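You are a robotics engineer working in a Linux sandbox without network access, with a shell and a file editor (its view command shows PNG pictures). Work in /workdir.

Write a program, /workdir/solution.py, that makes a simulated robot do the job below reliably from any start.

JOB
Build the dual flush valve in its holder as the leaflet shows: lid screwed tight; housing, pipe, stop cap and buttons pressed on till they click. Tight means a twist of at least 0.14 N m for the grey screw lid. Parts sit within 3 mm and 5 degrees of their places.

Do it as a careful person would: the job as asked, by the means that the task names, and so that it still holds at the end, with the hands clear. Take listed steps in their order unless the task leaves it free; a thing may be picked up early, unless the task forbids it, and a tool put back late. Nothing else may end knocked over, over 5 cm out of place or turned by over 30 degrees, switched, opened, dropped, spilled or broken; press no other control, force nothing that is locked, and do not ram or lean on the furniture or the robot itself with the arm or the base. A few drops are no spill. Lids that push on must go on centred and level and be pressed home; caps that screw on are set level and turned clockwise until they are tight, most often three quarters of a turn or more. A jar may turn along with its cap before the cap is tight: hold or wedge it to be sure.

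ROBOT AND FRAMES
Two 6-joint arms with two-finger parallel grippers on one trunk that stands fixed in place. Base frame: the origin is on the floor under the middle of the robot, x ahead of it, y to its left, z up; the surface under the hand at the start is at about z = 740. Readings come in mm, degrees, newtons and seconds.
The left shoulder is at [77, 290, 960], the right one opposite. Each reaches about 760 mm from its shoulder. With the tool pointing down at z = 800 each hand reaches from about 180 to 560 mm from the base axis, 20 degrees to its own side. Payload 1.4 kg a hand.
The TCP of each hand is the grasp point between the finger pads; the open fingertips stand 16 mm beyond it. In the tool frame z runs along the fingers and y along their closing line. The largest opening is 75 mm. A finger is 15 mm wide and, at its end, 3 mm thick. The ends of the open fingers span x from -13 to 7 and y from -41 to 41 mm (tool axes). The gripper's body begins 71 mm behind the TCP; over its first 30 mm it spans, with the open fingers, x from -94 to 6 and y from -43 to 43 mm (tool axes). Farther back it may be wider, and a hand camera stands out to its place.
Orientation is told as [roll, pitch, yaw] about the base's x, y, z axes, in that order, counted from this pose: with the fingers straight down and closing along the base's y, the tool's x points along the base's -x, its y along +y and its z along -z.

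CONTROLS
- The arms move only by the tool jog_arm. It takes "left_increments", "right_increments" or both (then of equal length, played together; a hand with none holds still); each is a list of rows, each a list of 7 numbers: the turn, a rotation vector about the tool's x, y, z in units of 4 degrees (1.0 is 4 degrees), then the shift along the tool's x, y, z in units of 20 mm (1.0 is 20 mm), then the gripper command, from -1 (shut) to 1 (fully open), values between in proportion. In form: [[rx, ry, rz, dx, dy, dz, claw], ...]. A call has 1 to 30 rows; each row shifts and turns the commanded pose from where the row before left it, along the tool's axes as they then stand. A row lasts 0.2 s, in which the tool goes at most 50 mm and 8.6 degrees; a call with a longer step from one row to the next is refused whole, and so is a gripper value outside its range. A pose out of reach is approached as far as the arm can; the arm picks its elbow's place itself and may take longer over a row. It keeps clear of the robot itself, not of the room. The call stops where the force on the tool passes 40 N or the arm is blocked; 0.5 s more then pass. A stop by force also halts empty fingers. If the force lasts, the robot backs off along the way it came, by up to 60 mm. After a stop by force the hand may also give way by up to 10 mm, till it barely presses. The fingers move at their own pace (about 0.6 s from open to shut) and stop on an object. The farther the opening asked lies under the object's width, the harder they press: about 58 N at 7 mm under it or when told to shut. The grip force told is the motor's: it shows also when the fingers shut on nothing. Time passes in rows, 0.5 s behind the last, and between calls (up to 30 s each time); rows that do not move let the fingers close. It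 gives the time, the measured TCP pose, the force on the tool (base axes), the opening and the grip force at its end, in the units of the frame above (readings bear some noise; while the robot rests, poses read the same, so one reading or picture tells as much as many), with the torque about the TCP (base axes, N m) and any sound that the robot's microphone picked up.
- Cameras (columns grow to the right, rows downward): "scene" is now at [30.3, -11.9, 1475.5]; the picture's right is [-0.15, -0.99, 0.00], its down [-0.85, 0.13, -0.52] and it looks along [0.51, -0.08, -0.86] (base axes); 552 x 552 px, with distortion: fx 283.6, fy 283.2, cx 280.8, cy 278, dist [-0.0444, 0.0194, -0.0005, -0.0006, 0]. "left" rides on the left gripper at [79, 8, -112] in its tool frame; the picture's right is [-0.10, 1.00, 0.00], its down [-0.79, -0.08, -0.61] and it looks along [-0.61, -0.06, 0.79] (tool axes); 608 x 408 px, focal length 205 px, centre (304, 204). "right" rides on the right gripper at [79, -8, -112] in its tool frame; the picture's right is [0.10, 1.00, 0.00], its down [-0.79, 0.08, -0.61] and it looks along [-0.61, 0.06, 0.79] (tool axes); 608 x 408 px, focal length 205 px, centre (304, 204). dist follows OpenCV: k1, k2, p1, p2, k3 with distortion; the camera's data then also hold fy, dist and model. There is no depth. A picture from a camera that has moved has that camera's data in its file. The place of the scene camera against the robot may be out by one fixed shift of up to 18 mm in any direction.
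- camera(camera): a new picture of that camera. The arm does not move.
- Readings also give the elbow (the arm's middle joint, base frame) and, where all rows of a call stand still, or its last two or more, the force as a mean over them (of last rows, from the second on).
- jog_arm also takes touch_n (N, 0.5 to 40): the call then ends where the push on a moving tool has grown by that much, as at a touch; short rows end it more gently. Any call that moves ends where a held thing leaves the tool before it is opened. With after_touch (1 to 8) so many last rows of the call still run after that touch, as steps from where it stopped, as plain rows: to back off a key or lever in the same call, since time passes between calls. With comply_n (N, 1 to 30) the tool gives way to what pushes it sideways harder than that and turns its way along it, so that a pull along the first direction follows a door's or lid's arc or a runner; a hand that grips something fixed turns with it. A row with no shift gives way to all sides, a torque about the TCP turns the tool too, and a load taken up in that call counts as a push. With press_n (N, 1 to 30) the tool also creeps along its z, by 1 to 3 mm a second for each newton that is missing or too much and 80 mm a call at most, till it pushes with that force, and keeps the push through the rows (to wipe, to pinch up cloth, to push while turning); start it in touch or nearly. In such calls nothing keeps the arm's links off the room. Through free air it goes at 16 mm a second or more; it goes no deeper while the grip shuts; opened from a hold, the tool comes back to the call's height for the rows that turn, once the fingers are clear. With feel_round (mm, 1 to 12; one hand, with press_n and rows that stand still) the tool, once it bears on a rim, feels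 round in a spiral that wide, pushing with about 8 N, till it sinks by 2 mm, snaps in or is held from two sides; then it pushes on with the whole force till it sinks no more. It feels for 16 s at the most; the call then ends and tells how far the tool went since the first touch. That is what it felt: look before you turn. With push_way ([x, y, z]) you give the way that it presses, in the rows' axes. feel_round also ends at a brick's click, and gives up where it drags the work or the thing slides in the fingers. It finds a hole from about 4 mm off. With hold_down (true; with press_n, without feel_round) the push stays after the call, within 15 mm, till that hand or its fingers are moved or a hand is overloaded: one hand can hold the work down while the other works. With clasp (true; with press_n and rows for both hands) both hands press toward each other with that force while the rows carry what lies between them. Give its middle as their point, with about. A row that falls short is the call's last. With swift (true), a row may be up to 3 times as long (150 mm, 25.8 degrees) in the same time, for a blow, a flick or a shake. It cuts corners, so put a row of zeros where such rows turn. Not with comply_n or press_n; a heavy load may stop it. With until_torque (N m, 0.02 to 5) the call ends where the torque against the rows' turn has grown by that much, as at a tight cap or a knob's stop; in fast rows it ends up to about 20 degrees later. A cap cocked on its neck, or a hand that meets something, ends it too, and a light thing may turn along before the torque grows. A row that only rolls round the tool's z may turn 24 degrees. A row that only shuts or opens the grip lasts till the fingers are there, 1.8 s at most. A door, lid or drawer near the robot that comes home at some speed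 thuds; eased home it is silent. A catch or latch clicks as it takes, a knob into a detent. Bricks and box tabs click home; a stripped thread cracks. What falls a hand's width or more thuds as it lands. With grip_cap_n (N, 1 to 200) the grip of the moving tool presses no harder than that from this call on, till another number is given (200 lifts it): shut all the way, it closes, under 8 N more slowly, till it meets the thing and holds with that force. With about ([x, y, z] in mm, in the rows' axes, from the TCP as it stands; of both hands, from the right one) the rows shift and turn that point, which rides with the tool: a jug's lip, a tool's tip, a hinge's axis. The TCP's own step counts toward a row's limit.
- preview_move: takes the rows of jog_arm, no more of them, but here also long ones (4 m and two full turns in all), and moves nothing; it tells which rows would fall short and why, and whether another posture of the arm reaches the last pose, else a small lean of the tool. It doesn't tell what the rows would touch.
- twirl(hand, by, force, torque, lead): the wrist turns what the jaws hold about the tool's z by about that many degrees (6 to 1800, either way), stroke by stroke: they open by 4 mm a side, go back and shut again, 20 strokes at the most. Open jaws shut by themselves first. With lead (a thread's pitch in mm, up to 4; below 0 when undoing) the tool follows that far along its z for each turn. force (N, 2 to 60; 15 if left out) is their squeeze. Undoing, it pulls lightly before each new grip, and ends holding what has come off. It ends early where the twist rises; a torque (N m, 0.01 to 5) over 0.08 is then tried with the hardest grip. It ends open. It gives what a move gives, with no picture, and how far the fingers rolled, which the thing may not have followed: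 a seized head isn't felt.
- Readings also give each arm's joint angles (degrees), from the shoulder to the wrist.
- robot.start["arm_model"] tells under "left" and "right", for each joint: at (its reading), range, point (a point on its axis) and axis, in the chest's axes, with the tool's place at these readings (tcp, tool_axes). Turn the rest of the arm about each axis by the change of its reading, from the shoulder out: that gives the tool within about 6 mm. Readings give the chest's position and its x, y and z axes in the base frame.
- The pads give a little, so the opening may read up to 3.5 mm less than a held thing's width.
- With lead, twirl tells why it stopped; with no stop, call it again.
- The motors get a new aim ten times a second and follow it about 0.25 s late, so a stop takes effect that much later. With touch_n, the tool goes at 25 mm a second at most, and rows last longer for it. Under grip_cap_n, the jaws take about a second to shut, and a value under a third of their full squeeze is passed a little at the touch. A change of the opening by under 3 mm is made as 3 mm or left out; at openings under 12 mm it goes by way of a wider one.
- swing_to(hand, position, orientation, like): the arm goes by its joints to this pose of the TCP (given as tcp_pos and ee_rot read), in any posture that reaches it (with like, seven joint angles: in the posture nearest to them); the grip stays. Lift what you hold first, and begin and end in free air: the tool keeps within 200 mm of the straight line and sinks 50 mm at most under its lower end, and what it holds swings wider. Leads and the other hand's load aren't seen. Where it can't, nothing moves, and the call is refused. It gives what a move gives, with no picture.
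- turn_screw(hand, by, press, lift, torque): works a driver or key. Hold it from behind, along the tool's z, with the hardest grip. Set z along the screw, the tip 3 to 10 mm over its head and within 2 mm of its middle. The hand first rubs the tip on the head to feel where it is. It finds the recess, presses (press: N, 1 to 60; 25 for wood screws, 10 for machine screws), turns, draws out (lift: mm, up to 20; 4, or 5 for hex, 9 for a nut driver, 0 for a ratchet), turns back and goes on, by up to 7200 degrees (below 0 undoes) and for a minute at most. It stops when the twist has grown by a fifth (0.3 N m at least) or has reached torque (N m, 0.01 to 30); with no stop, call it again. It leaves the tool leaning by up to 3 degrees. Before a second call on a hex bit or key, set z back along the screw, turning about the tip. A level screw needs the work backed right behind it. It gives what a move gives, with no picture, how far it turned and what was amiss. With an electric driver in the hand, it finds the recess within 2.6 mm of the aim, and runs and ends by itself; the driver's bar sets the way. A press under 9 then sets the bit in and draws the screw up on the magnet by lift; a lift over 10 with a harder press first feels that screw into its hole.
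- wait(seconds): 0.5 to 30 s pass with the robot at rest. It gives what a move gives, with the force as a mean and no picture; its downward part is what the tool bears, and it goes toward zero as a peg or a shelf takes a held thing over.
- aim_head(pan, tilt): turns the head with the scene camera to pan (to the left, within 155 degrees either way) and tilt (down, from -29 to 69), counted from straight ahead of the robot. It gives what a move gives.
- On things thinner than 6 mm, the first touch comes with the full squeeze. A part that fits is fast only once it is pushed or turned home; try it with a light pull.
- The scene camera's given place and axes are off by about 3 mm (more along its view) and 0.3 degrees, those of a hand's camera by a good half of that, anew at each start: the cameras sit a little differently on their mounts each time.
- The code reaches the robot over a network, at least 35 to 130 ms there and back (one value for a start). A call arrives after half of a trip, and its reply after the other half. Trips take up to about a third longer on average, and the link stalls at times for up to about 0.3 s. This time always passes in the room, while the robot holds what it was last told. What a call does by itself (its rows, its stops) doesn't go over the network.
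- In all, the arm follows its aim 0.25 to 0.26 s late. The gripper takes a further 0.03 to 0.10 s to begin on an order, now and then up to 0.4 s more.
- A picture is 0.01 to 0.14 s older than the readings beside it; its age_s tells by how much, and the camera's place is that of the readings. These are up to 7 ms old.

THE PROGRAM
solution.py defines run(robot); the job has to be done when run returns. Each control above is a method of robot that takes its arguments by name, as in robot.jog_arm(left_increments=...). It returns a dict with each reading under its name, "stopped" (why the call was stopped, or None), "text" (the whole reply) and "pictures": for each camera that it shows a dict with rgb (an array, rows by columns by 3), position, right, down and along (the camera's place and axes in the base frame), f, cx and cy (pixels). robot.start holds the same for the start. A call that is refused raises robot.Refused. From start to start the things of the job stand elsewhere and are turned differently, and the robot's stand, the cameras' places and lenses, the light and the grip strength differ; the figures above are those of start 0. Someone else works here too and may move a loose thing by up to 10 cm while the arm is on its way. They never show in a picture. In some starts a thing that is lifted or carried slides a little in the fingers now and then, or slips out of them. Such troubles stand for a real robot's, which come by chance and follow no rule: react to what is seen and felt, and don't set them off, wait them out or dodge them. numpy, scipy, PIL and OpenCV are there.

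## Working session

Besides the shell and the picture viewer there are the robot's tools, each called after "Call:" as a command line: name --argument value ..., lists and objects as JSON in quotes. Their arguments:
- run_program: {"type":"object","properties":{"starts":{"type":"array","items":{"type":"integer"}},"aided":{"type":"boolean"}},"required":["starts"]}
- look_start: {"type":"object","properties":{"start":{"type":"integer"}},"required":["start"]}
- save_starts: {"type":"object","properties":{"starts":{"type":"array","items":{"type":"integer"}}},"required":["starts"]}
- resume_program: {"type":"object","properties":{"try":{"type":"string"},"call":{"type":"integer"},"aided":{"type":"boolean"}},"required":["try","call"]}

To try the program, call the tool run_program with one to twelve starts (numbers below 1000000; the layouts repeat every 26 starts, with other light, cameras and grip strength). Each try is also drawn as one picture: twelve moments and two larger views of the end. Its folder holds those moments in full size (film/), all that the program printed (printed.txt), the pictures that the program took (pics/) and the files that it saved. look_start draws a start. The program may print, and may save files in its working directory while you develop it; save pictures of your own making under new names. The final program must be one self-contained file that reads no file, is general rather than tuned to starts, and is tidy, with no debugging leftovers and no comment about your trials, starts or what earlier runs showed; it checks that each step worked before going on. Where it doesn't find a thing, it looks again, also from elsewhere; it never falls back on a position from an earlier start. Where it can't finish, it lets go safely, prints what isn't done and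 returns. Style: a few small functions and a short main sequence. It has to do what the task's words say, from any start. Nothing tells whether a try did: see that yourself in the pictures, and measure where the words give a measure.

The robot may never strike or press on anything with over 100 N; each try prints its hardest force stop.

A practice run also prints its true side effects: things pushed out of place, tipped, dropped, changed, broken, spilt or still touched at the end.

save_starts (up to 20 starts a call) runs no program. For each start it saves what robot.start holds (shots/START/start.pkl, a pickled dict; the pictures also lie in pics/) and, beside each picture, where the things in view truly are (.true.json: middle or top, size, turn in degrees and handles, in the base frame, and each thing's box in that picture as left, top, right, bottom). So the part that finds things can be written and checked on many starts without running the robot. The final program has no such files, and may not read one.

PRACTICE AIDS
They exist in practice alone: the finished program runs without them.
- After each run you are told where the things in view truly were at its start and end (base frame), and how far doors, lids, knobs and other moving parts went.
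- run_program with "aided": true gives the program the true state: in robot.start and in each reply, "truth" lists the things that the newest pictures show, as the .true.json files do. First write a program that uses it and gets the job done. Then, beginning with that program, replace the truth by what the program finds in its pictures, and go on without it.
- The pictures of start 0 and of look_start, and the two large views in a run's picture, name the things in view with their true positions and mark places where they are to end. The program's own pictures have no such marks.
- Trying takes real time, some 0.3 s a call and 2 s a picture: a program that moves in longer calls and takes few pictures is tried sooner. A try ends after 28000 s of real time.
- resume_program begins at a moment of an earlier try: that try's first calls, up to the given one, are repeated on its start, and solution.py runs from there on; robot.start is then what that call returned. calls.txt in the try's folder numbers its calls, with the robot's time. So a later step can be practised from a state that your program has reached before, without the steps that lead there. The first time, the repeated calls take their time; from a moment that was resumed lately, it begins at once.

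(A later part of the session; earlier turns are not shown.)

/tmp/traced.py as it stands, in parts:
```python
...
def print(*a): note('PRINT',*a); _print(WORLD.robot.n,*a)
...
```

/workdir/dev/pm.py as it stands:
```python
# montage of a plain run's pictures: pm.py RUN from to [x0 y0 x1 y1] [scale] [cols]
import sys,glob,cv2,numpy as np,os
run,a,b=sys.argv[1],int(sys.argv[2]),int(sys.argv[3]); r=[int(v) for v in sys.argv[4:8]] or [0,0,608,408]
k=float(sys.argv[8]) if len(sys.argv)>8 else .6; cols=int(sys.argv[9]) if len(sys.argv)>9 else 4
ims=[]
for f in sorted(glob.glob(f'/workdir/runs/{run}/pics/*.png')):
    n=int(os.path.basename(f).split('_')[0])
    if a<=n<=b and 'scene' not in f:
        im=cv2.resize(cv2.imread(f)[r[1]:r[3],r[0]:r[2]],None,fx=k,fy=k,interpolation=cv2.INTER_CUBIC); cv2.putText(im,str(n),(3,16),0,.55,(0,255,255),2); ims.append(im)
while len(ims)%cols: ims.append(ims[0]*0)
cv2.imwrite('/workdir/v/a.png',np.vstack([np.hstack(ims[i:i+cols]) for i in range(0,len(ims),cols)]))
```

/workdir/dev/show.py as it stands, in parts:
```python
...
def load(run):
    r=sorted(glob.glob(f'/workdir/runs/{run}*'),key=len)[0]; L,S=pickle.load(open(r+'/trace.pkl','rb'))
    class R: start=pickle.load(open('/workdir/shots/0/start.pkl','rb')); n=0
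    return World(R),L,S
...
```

View /workdir/runs/045_start146/film.png

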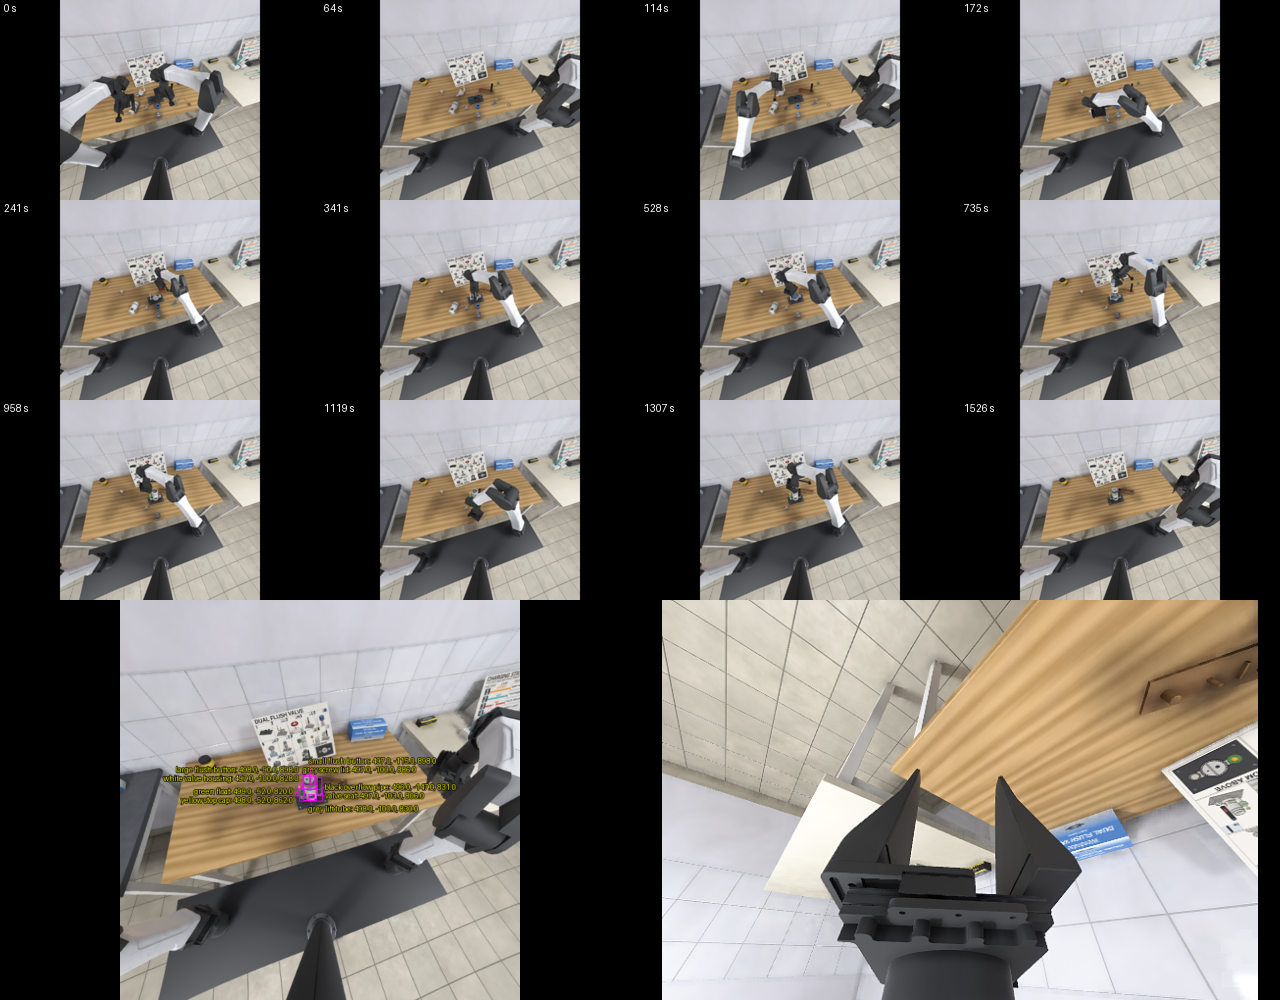

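```bash
cd /workdir; grep -n swing_to runs/045_start146/calls.txt | cut -d: -f2 | tr '\n' ';'; echo; ls runs/045_start146/pics | grep -c png; ls runs/045_start146/pics | grep "left.png" | tr '\n' ' '; echo; cat runs/045_start146/printed.txt; echo; sed -n 18,75p runs/045_start146/calls.txt | tr '\n' ';'
```

```text
41 141.3 s swing_to;77 217.6 s swing_to;105 272.7 s swing_to;110 281.7 s swing_to;143 346.0 s swing_to;195 461.6 s swing_to;247 569.8 s swing_to;274 647.8 s swing_to;285 672.0 s swing_to;329 788.2 s swing_to;364 857.2 s swing_to;420 974.5 s swing_to;475 1087.8 s swing_to;514 1160.8 s swing_to;532 1187.9 s swing_to;540 1199.2 s swing_to;548 1210.3 s swing_to;556 1221.7 s swing_to;564 1232.6 s swing_to;572 1243.7 s swing_to;580 1254.7 s swing_to;588 1266.1 s swing_to;596 1277.6 s swing_to;604 1288.9 s swing_to;612 1300.2 s swing_to;620 1311.7 s swing_to;625 1319.3 s swing_to;630 1325.7 s swing_to;665 1394.3 s swing_to;691 1454.2 s swing_to;721 1518.0 s swing_to;
162
000_left.png 001_left.png 023_left.png 026_left.png 029_left.png 032_left.png 040_left.png 045_left.png 048_left.png 051_left.png 294_left.png 298_left.png 300_left.png 303_left.png 305_left.png 319_left.png 727_left.png 733_left.png 736_left.png 739_left.png 742_left.png 
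Trying again: stopped in row 6 (left hand): the force on the tool passed its limit at 40 N (the readings are from after the stop); the commanded pose is now the measured one.
Trying again: the screw lid lies differently.
The valve is built.

18 80.9 s camera;19 89.7 s jog_arm;20 89.7 s camera;21 100.4 s jog_arm;22 100.6 s camera;23 103.3 s jog_arm;24 105.8 s jog_arm;25 108.4 s jog_arm;26 111.0 s jog_arm;27 113.6 s jog_arm;28 113.6 s camera;29 116.9 s jog_arm;30 119.4 s jog_arm;31 122.0 s jog_arm;32 122.0 s camera;33 124.3 s jog_arm;34 126.3 s jog_arm;35 126.3 s camera;36 133.1 s jog_arm;37 133.2 s camera;38 136.8 s jog_arm;39 139.4 s jog_arm;40 140.5 s jog_arm;41 141.3 s swing_to;42 143.3 s jog_arm;43 151.1 s jog_arm;44 151.9 s jog_arm;45 158.4 s jog_arm;46 158.5 s camera;47 161.2 s jog_arm;48 163.8 s jog_arm;49 163.8 s camera;50 167.2 s jog_arm;51 167.2 s camera;52 169.7 s jog_arm;53 171.6 s jog_arm;54 171.7 s camera;55 178.5 s jog_arm;56 178.5 s camera;57 182.4 s jog_arm;58 185.0 s jog_arm;59 185.0 s camera;60 188.2 s jog_arm;61 190.8 s jog_arm;62 193.3 s jog_arm;63 195.9 s jog_arm;64 196.1 s camera;65 199.4 s jog_arm;66 202.0 s jog_arm;67 204.6 s jog_arm;68 207.1 s jog_arm;69 207.2 s camera;70 209.1 s jog_arm;71 210.4 s jog_arm;72 210.5 s camera;73 212.5 s jog_arm;74 214.5 s jog_arm;75 215.8 s jog_arm;
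```

```bash
cd /workdir; sed -n 247,292p runs/045_start146/calls.txt | tr '\n' ';'; python dev/pm.py 045_start146 290 326 0 0 608 408 0.66 3; python - <<'E'
import json,glob
for f in sorted(glob.glob('/workdir/runs/045_start146/pics/*.json')):
    n=int(f.split('/')[-1].split('_')[0])
    if 290<=n<=326:
        d=json.load(open(f)); print(f[-14:],[round(x) for x in d['position']],[round(x,2) for x in d['along']])
E
```

```text
247 569.8 s swing_to;248 569.9 s camera;249 572.8 s jog_arm;250 572.9 s camera;251 594.9 s jog_arm;252 596.4 s jog_arm;253 602.1 s jog_arm;254 602.2 s camera;255 604.7 s jog_arm;256 607.3 s jog_arm;257 609.9 s jog_arm;258 609.9 s camera;259 613.6 s jog_arm;260 613.7 s camera;261 615.9 s jog_arm;262 617.8 s jog_arm;263 617.9 s camera;264 625.5 s jog_arm;265 625.5 s camera;266 629.0 s jog_arm;267 631.7 s jog_arm;268 634.2 s jog_arm;269 636.8 s jog_arm;270 639.7 s jog_arm;271 642.5 s jog_arm;272 645.2 s jog_arm;273 647.0 s jog_arm;274 647.8 s swing_to;275 648.7 s jog_arm;276 650.9 s jog_arm;277 656.2 s jog_arm;278 656.2 s camera;279 659.7 s jog_arm;280 662.3 s jog_arm;281 664.8 s jog_arm;282 667.4 s jog_arm;283 670.1 s jog_arm;284 671.3 s jog_arm;285 672.0 s swing_to;286 674.0 s jog_arm;287 675.2 s jog_arm;288 697.5 s jog_arm;289 704.2 s jog_arm;290 705.8 s jog_arm;291 705.9 s camera;292 708.3 s jog_arm;/294_left.json [357, 193, 878] [0.75, -0.52, -0.41]
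/298_left.json [357, 193, 852] [0.75, -0.51, -0.41]
/300_left.json [357, 196, 835] [0.75, -0.51, -0.42]
/303_left.json [357, 197, 869] [0.75, -0.52, -0.41]
/305_left.json [306, -96, 875] [0.4, -0.82, -0.41]
/319_left.json [286, 199, 878] [0.53, -0.65, -0.54]
```

View /workdir/v/a.png

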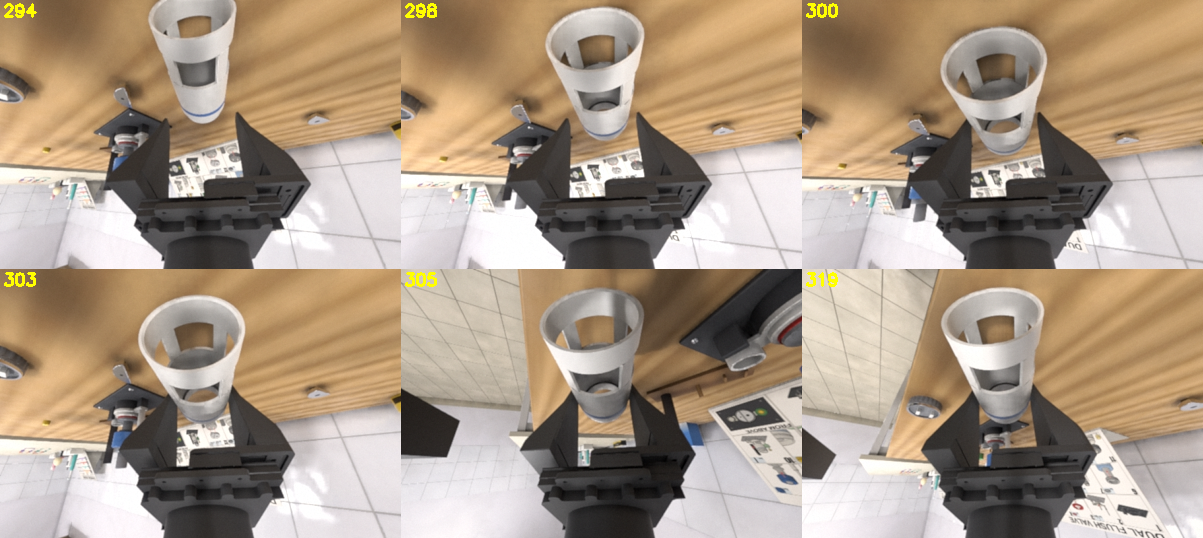

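```bash
cd /workdir; cat > dev/ends.py <<'E'
# last close-up of each try, and the one after the ring weight went on
import sys,glob,cv2,numpy as np,os
ims=[]
for d in sorted(glob.glob(f'/workdir/runs/{sys.argv[1]}_*')):
    fs=[f for f in sorted(glob.glob(d+'/pics/*.png'),key=lambda f:int(os.path.basename(f).split('_')[0])) if 'scene' not in f]
    im=cv2.imread(fs[-1])[0:300,154:454][::-1,::-1].copy(); im=cv2.resize(im,None,fx=1.25,fy=1.25,interpolation=cv2.INTER_CUBIC); cv2.putText(im,d.split('start')[1],(3,18),0,.6,(0,255,255),2); ims.append(im)
while len(ims)%4: ims.append(ims[0]*0)
cv2.imwrite('/workdir/v/a.png',np.vstack([np.hstack(ims[i:i+4]) for i in range(0,len(ims),4)]))
E
python dev/ends.py 045
python - <<'E'
import glob,cv2,numpy as np
ims=[]
for d in sorted(glob.glob('/workdir/runs/045_*')):
    im=cv2.imread(sorted(glob.glob(d+'/film/*.png'))[-1]); h=im.shape[0]; im=im[int(.15*h):int(.6*h),int(.12*h):int(.92*h)]
    im=cv2.resize(im,(500,281),interpolation=cv2.INTER_CUBIC); cv2.putText(im,d.split('start')[1],(3,18),0,.6,(0,0,255),2); ims.append(im)
cv2.imwrite('/workdir/v/b.png',np.vstack([np.hstack(ims[i:i+3]) for i in range(0,12,3)]))
E
```

```text
(no output)
```

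View /workdir/v/a.png

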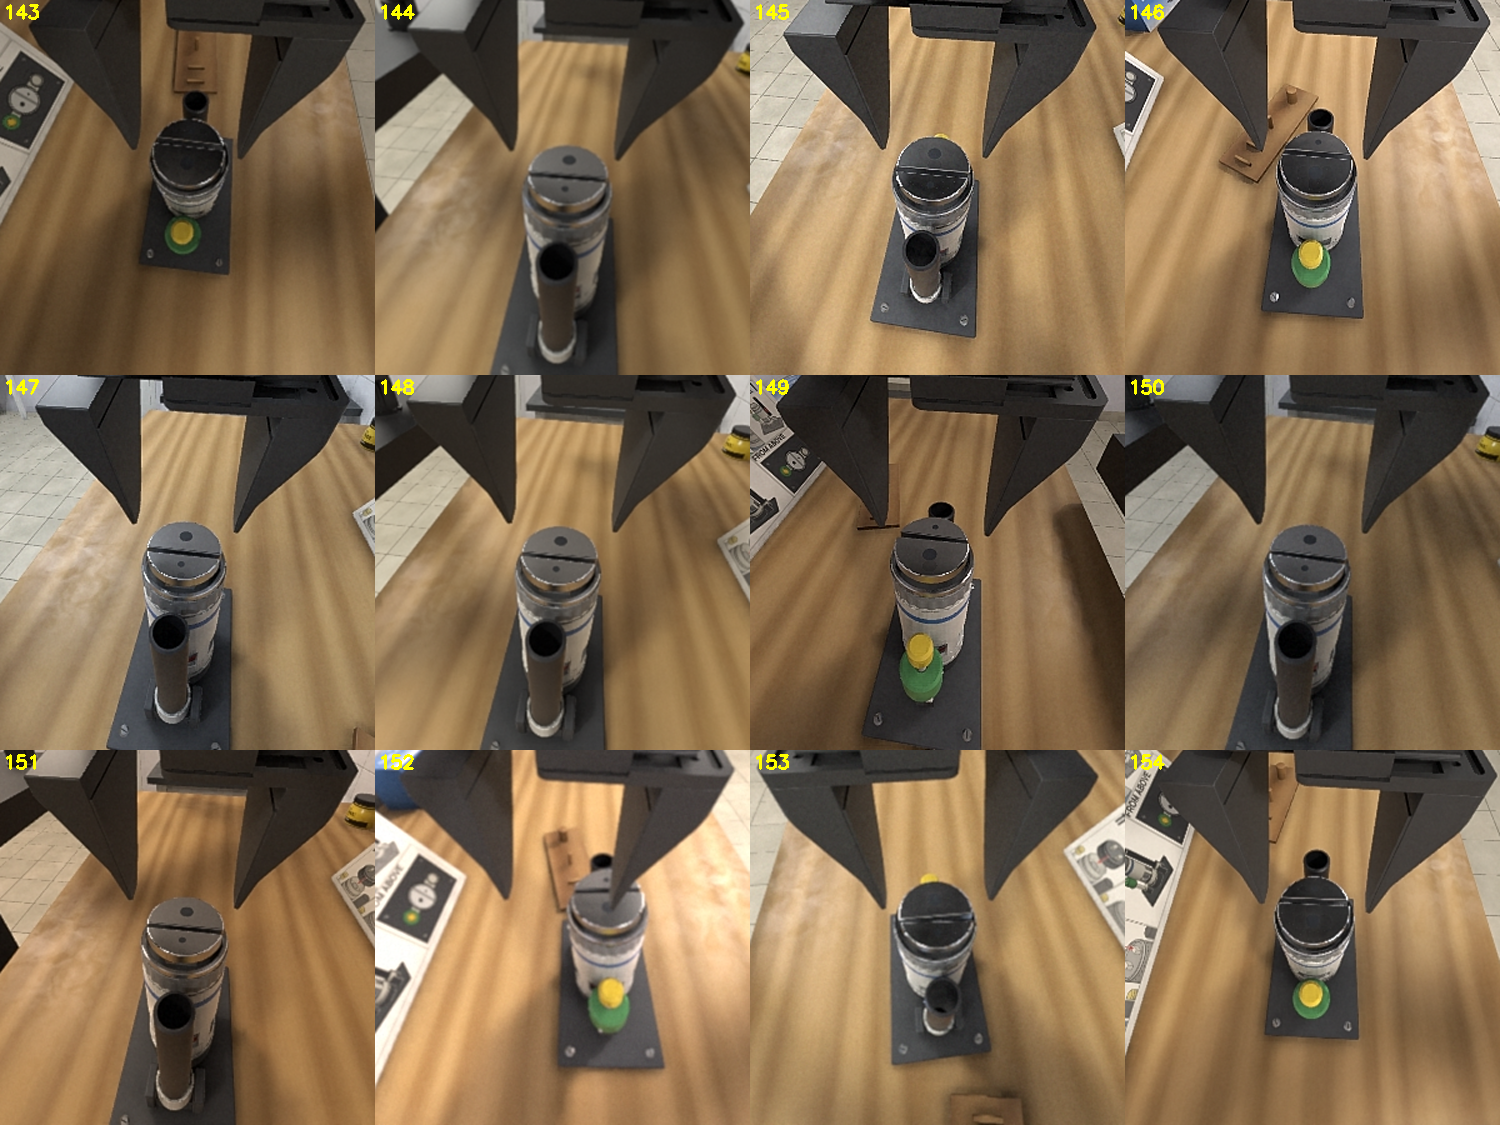

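View /workdir/v/b.png

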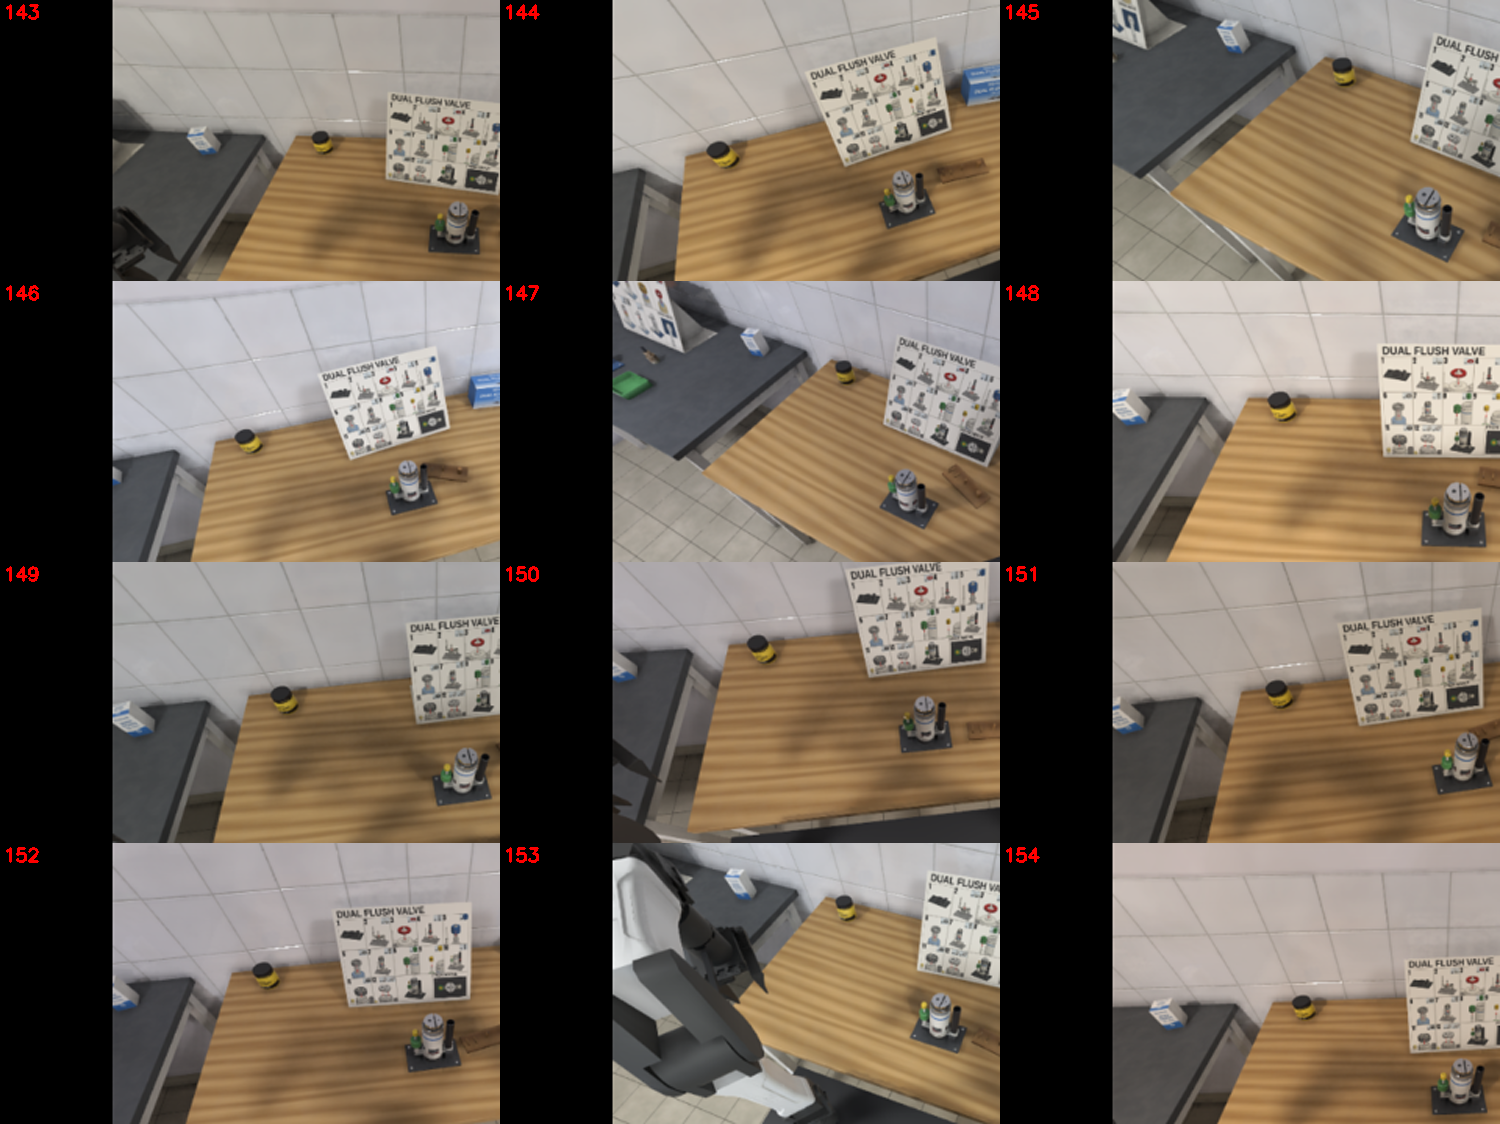

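```bash
cd /workdir; cat > dev/inner.py <<'E'
# the last near picture in which the blue float stands free on the tube
import sys,glob,cv2,numpy as np,os
ims=[]
for d in sorted(glob.glob(f'/workdir/runs/{sys.argv[1]}_*')):
    fs=[f for f in sorted(glob.glob(d+'/pics/*.png'),key=lambda f:int(os.path.basename(f).split('_')[0])) if 'scene' not in f]
    def blue(f):
        im=cv2.imread(f)[0:230,240:370].astype(float)+4; m=np.uint8((np.log(im[...,0]/im[...,2])>.45)&(np.log(im[...,0]/im[...,1])>.2))
        return cv2.erode(m,np.ones((11,31))).sum()
    c=np.array([blue(f) for f in fs[:int(.62*len(fs))]]); k=np.flatnonzero(c>60); k=k[k<k[0]+45]
    f=fs[k[-1]]; im=cv2.imread(f)[0:300,154:454][::-1,::-1].copy(); im=cv2.resize(im,None,fx=1.25,fy=1.25,interpolation=cv2.INTER_CUBIC); cv2.putText(im,d.split('start')[1]+' '+os.path.basename(f),(3,18),0,.6,(0,255,255),2); ims.append(im)
while len(ims)%4: ims.append(ims[0]*0)
cv2.imwrite('/workdir/v/a.png',np.vstack([np.hstack(ims[i:i+4]) for i in range(0,len(ims),4)]))
E
python dev/inner.py 045; grep swing_to runs/045_start143/calls.txt | cut -d' ' -f1 | tr '\n' ' '
```

```text
51 79 91 112 123 127 158 197 212 216 257 354 393 433 506 571 590 598 606 614 622 630 638 646 654 662 670 678 683 688 712 747 772 803 
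```

View /workdir/v/a.png

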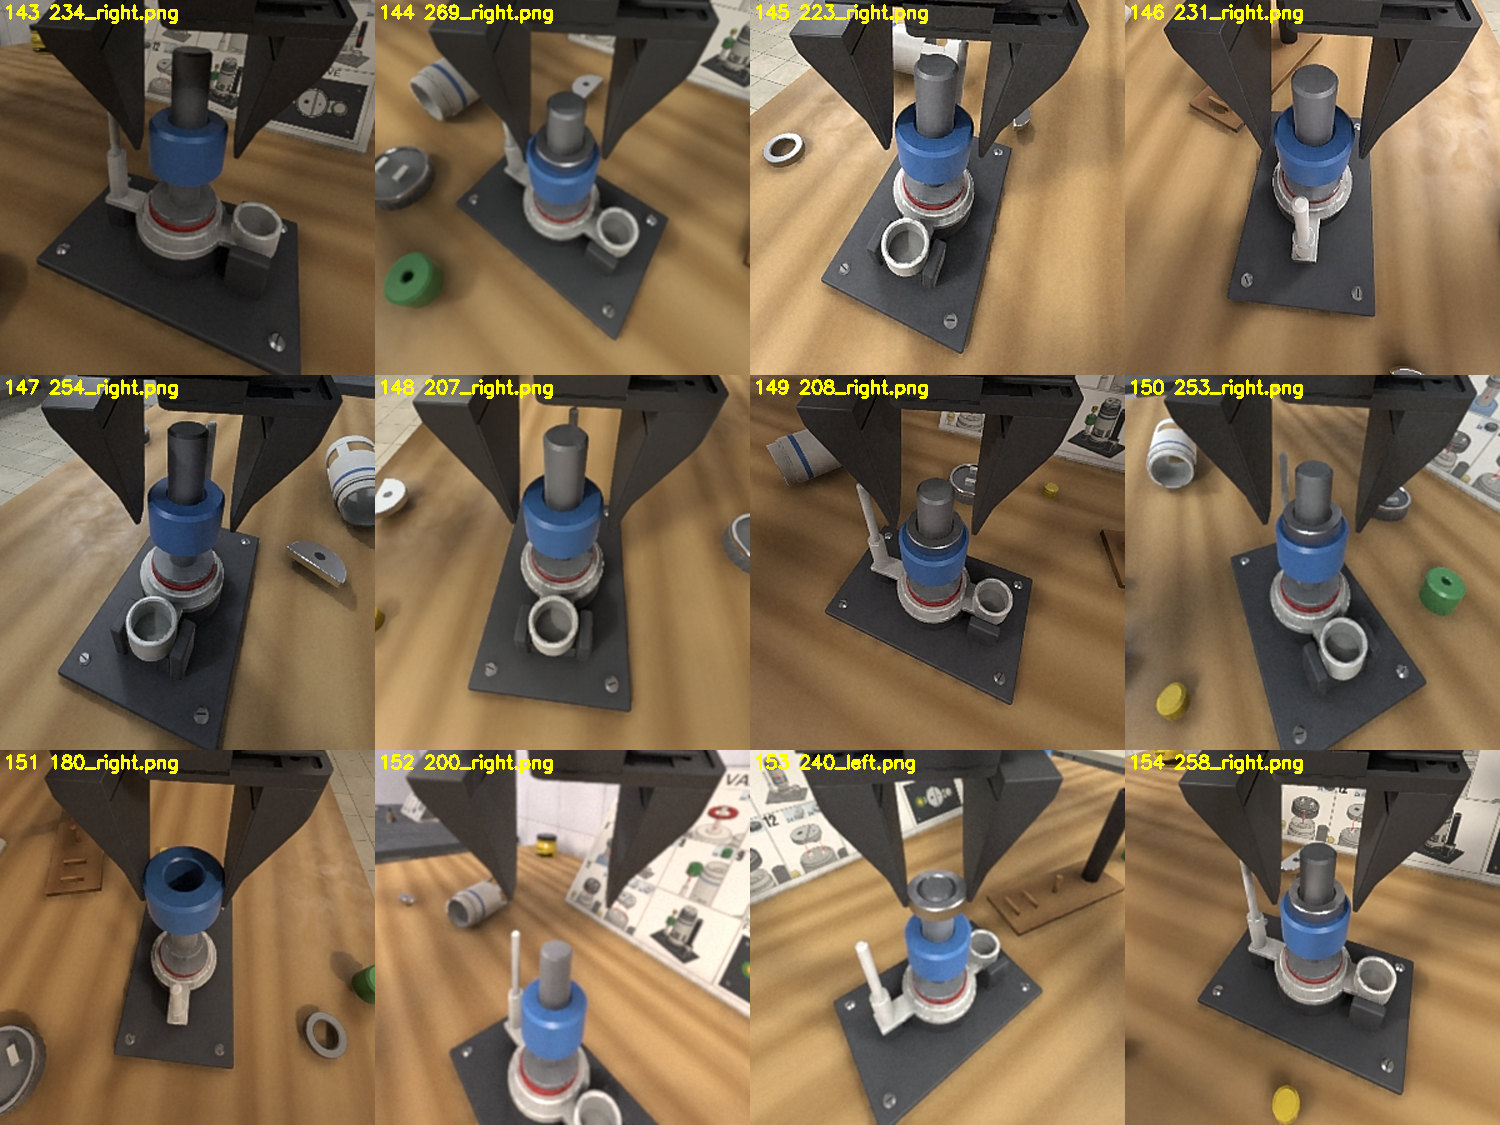

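```bash
cd /workdir; cat > /tmp/a.py <<'E'
import glob,cv2,numpy as np,os
def load(s):
    d=f'/workdir/runs/045_start{s}'
    fs=[f for f in sorted(glob.glob(d+'/pics/*.png'),key=lambda f:int(os.path.basename(f).split('_')[0])) if not os.path.basename(f).startswith('000')]
    calls=[l.split() for l in open(d+'/calls.txt')]; cams=[int(c[0]) for c in calls if c[-1]=='camera']; sw=[int(c[0]) for c in calls if c[-1]=='swing_to']
    assert len(fs)==len(cams); return fs,np.array(cams),np.array(sw)
def tile(f,label,crop=True):
    im=cv2.imread(f); im=(im[0:300,154:454] if crop else cv2.resize(im,(447,300)))[::-1,::-1].copy(); cv2.putText(im,label,(3,18),0,.55,(0,255,255),2); return im
ims=[]
for s,n in ((143,234),(145,223),(146,231),(147,254),(148,207),(151,180),(152,200),(153,240)):
    fs,cams,sw=load(s); i=[k for k,f in enumerate(fs) if os.path.basename(f).startswith(f'{n}_')][0]
    for c in sw[sw>cams[i]][:2]: j=np.searchsorted(cams,c); ims.append(tile(fs[j],f'{s} call {cams[j]}'))
cv2.imwrite('/workdir/v/a.png',np.vstack([np.hstack(ims[i:i+4]) for i in range(0,len(ims),4)]))
fs,cams,sw=load(143); ims=[]
for c in (79,91,112): j=np.searchsorted(cams,c); ims+=[tile(fs[k],f'143 call {cams[k]}',False) for k in (j-1,j,j+1)]
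cv2.imwrite('/workdir/v/b.png',np.vstack([np.hstack(ims[i:i+3]) for i in range(0,len(ims),3)]))
E
python /tmp/a.py
```

```text
(no output)
```

View /workdir/v/a.png

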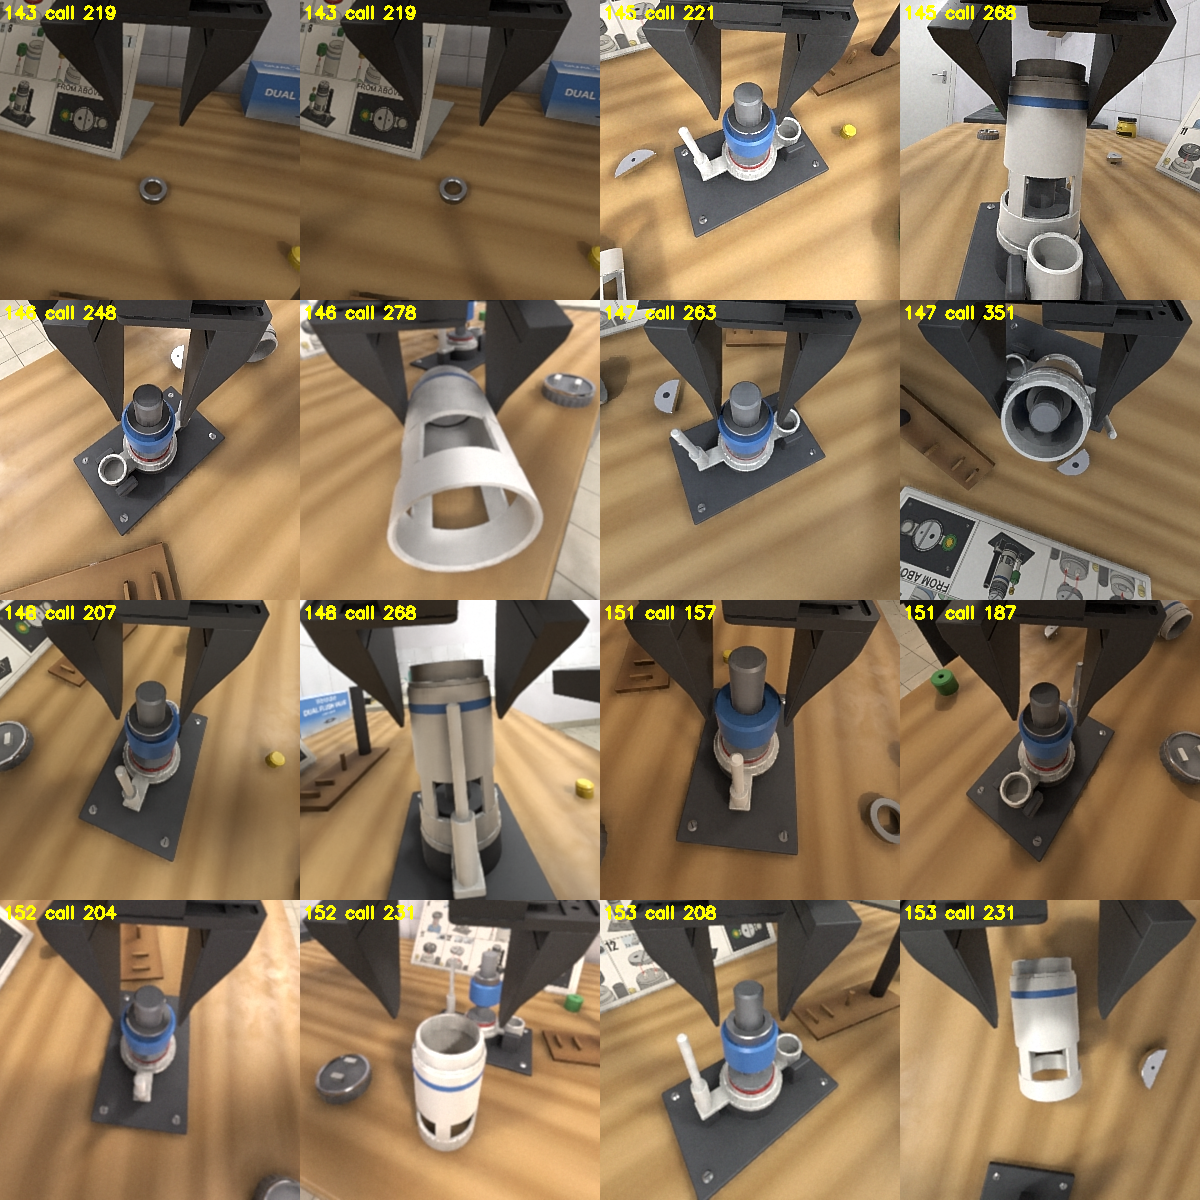

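View /workdir/v/b.png

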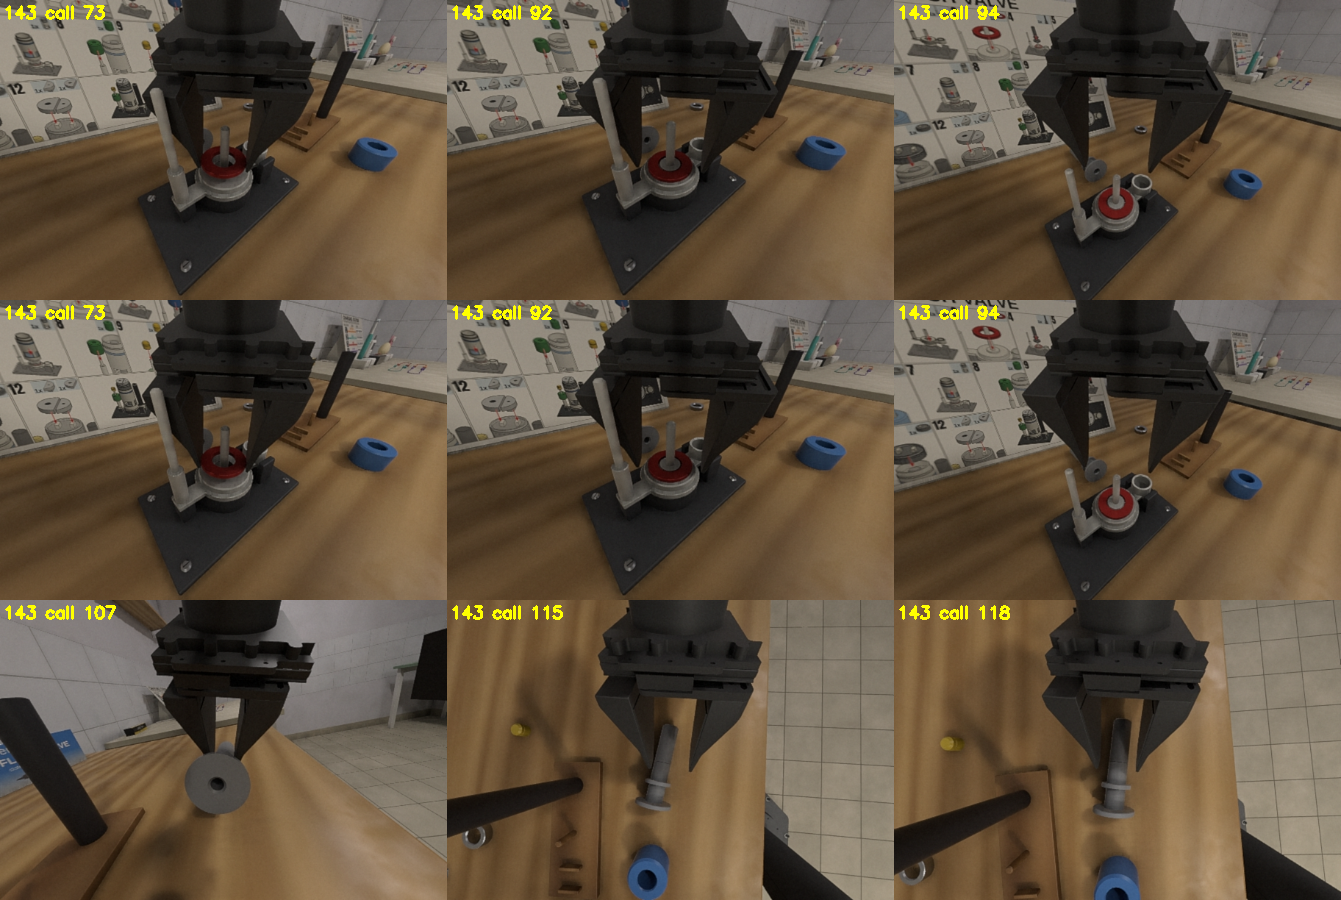

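```bash
cd /workdir; sed -i '/^ims=\[\]/,$d' /tmp/a.py; cat >> /tmp/a.py <<'E'
fs,cams,sw=load(143); ims=[]
for c in (123,212,257): j=np.searchsorted(cams,c); ims+=[tile(fs[k],f'143 call {cams[k]}',False) for k in (j-1,j,j+1)]
cv2.imwrite('/workdir/v/b.png',np.vstack([np.hstack(ims[i:i+3]) for i in range(0,len(ims),3)]))
E
python /tmp/a.py
```

```text
(no output)
```

View /workdir/v/b.png

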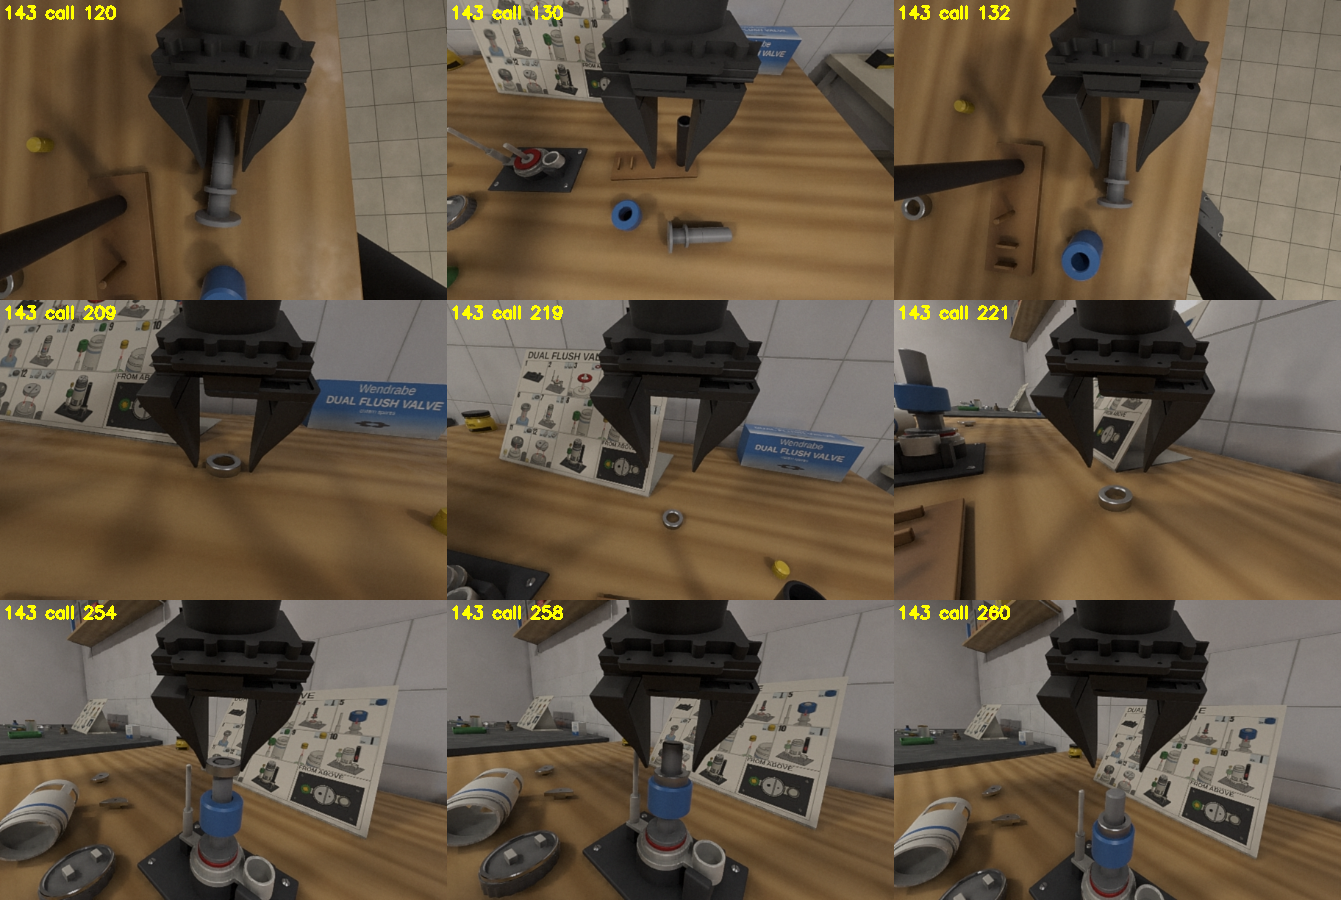

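```bash
cd /workdir; cmp solution.py /tmp/solution_045.py && echo same; sed -n 1,40p solution.py; grep -n -i "trial\|debug\|start [0-9]\|open(\|todo" solution.py
```

```text
same
"""Builds the dual flush valve in its holder, step by step as on the leaflet.

Units are mm, degrees and newtons; a pose is a 4x4 matrix. Models of the parts are fitted to the edges in the
hand cameras' pictures, and one Kalman filter keeps the parts' poses together with the arms' calibration.
"""
from contextlib import suppress
from dataclasses import dataclass
from functools import cached_property, lru_cache

import cv2
import numpy as np
from scipy.linalg import block_diag
from scipy.spatial import cKDTree
from scipy.spatial.transform import Rotation

TABLE = 740.0
UP = np.array([0.0, 0.0, 1.0])
RAD = np.pi / 180


class Trouble(Exception):
    """A step did not work as it should."""


# ---------------------------------------------------------------- poses

def length(v):
    return np.linalg.norm(v, axis=-1)


def unit(v):
    return v / np.maximum(length(v)[..., None], 1e-9)


def stack(*columns):
    return np.stack(np.broadcast_arrays(*columns), -1).astype(float)


def skew(v):
    return np.cross(np.eye(3), np.asarray(v, float)[..., None, :])
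```

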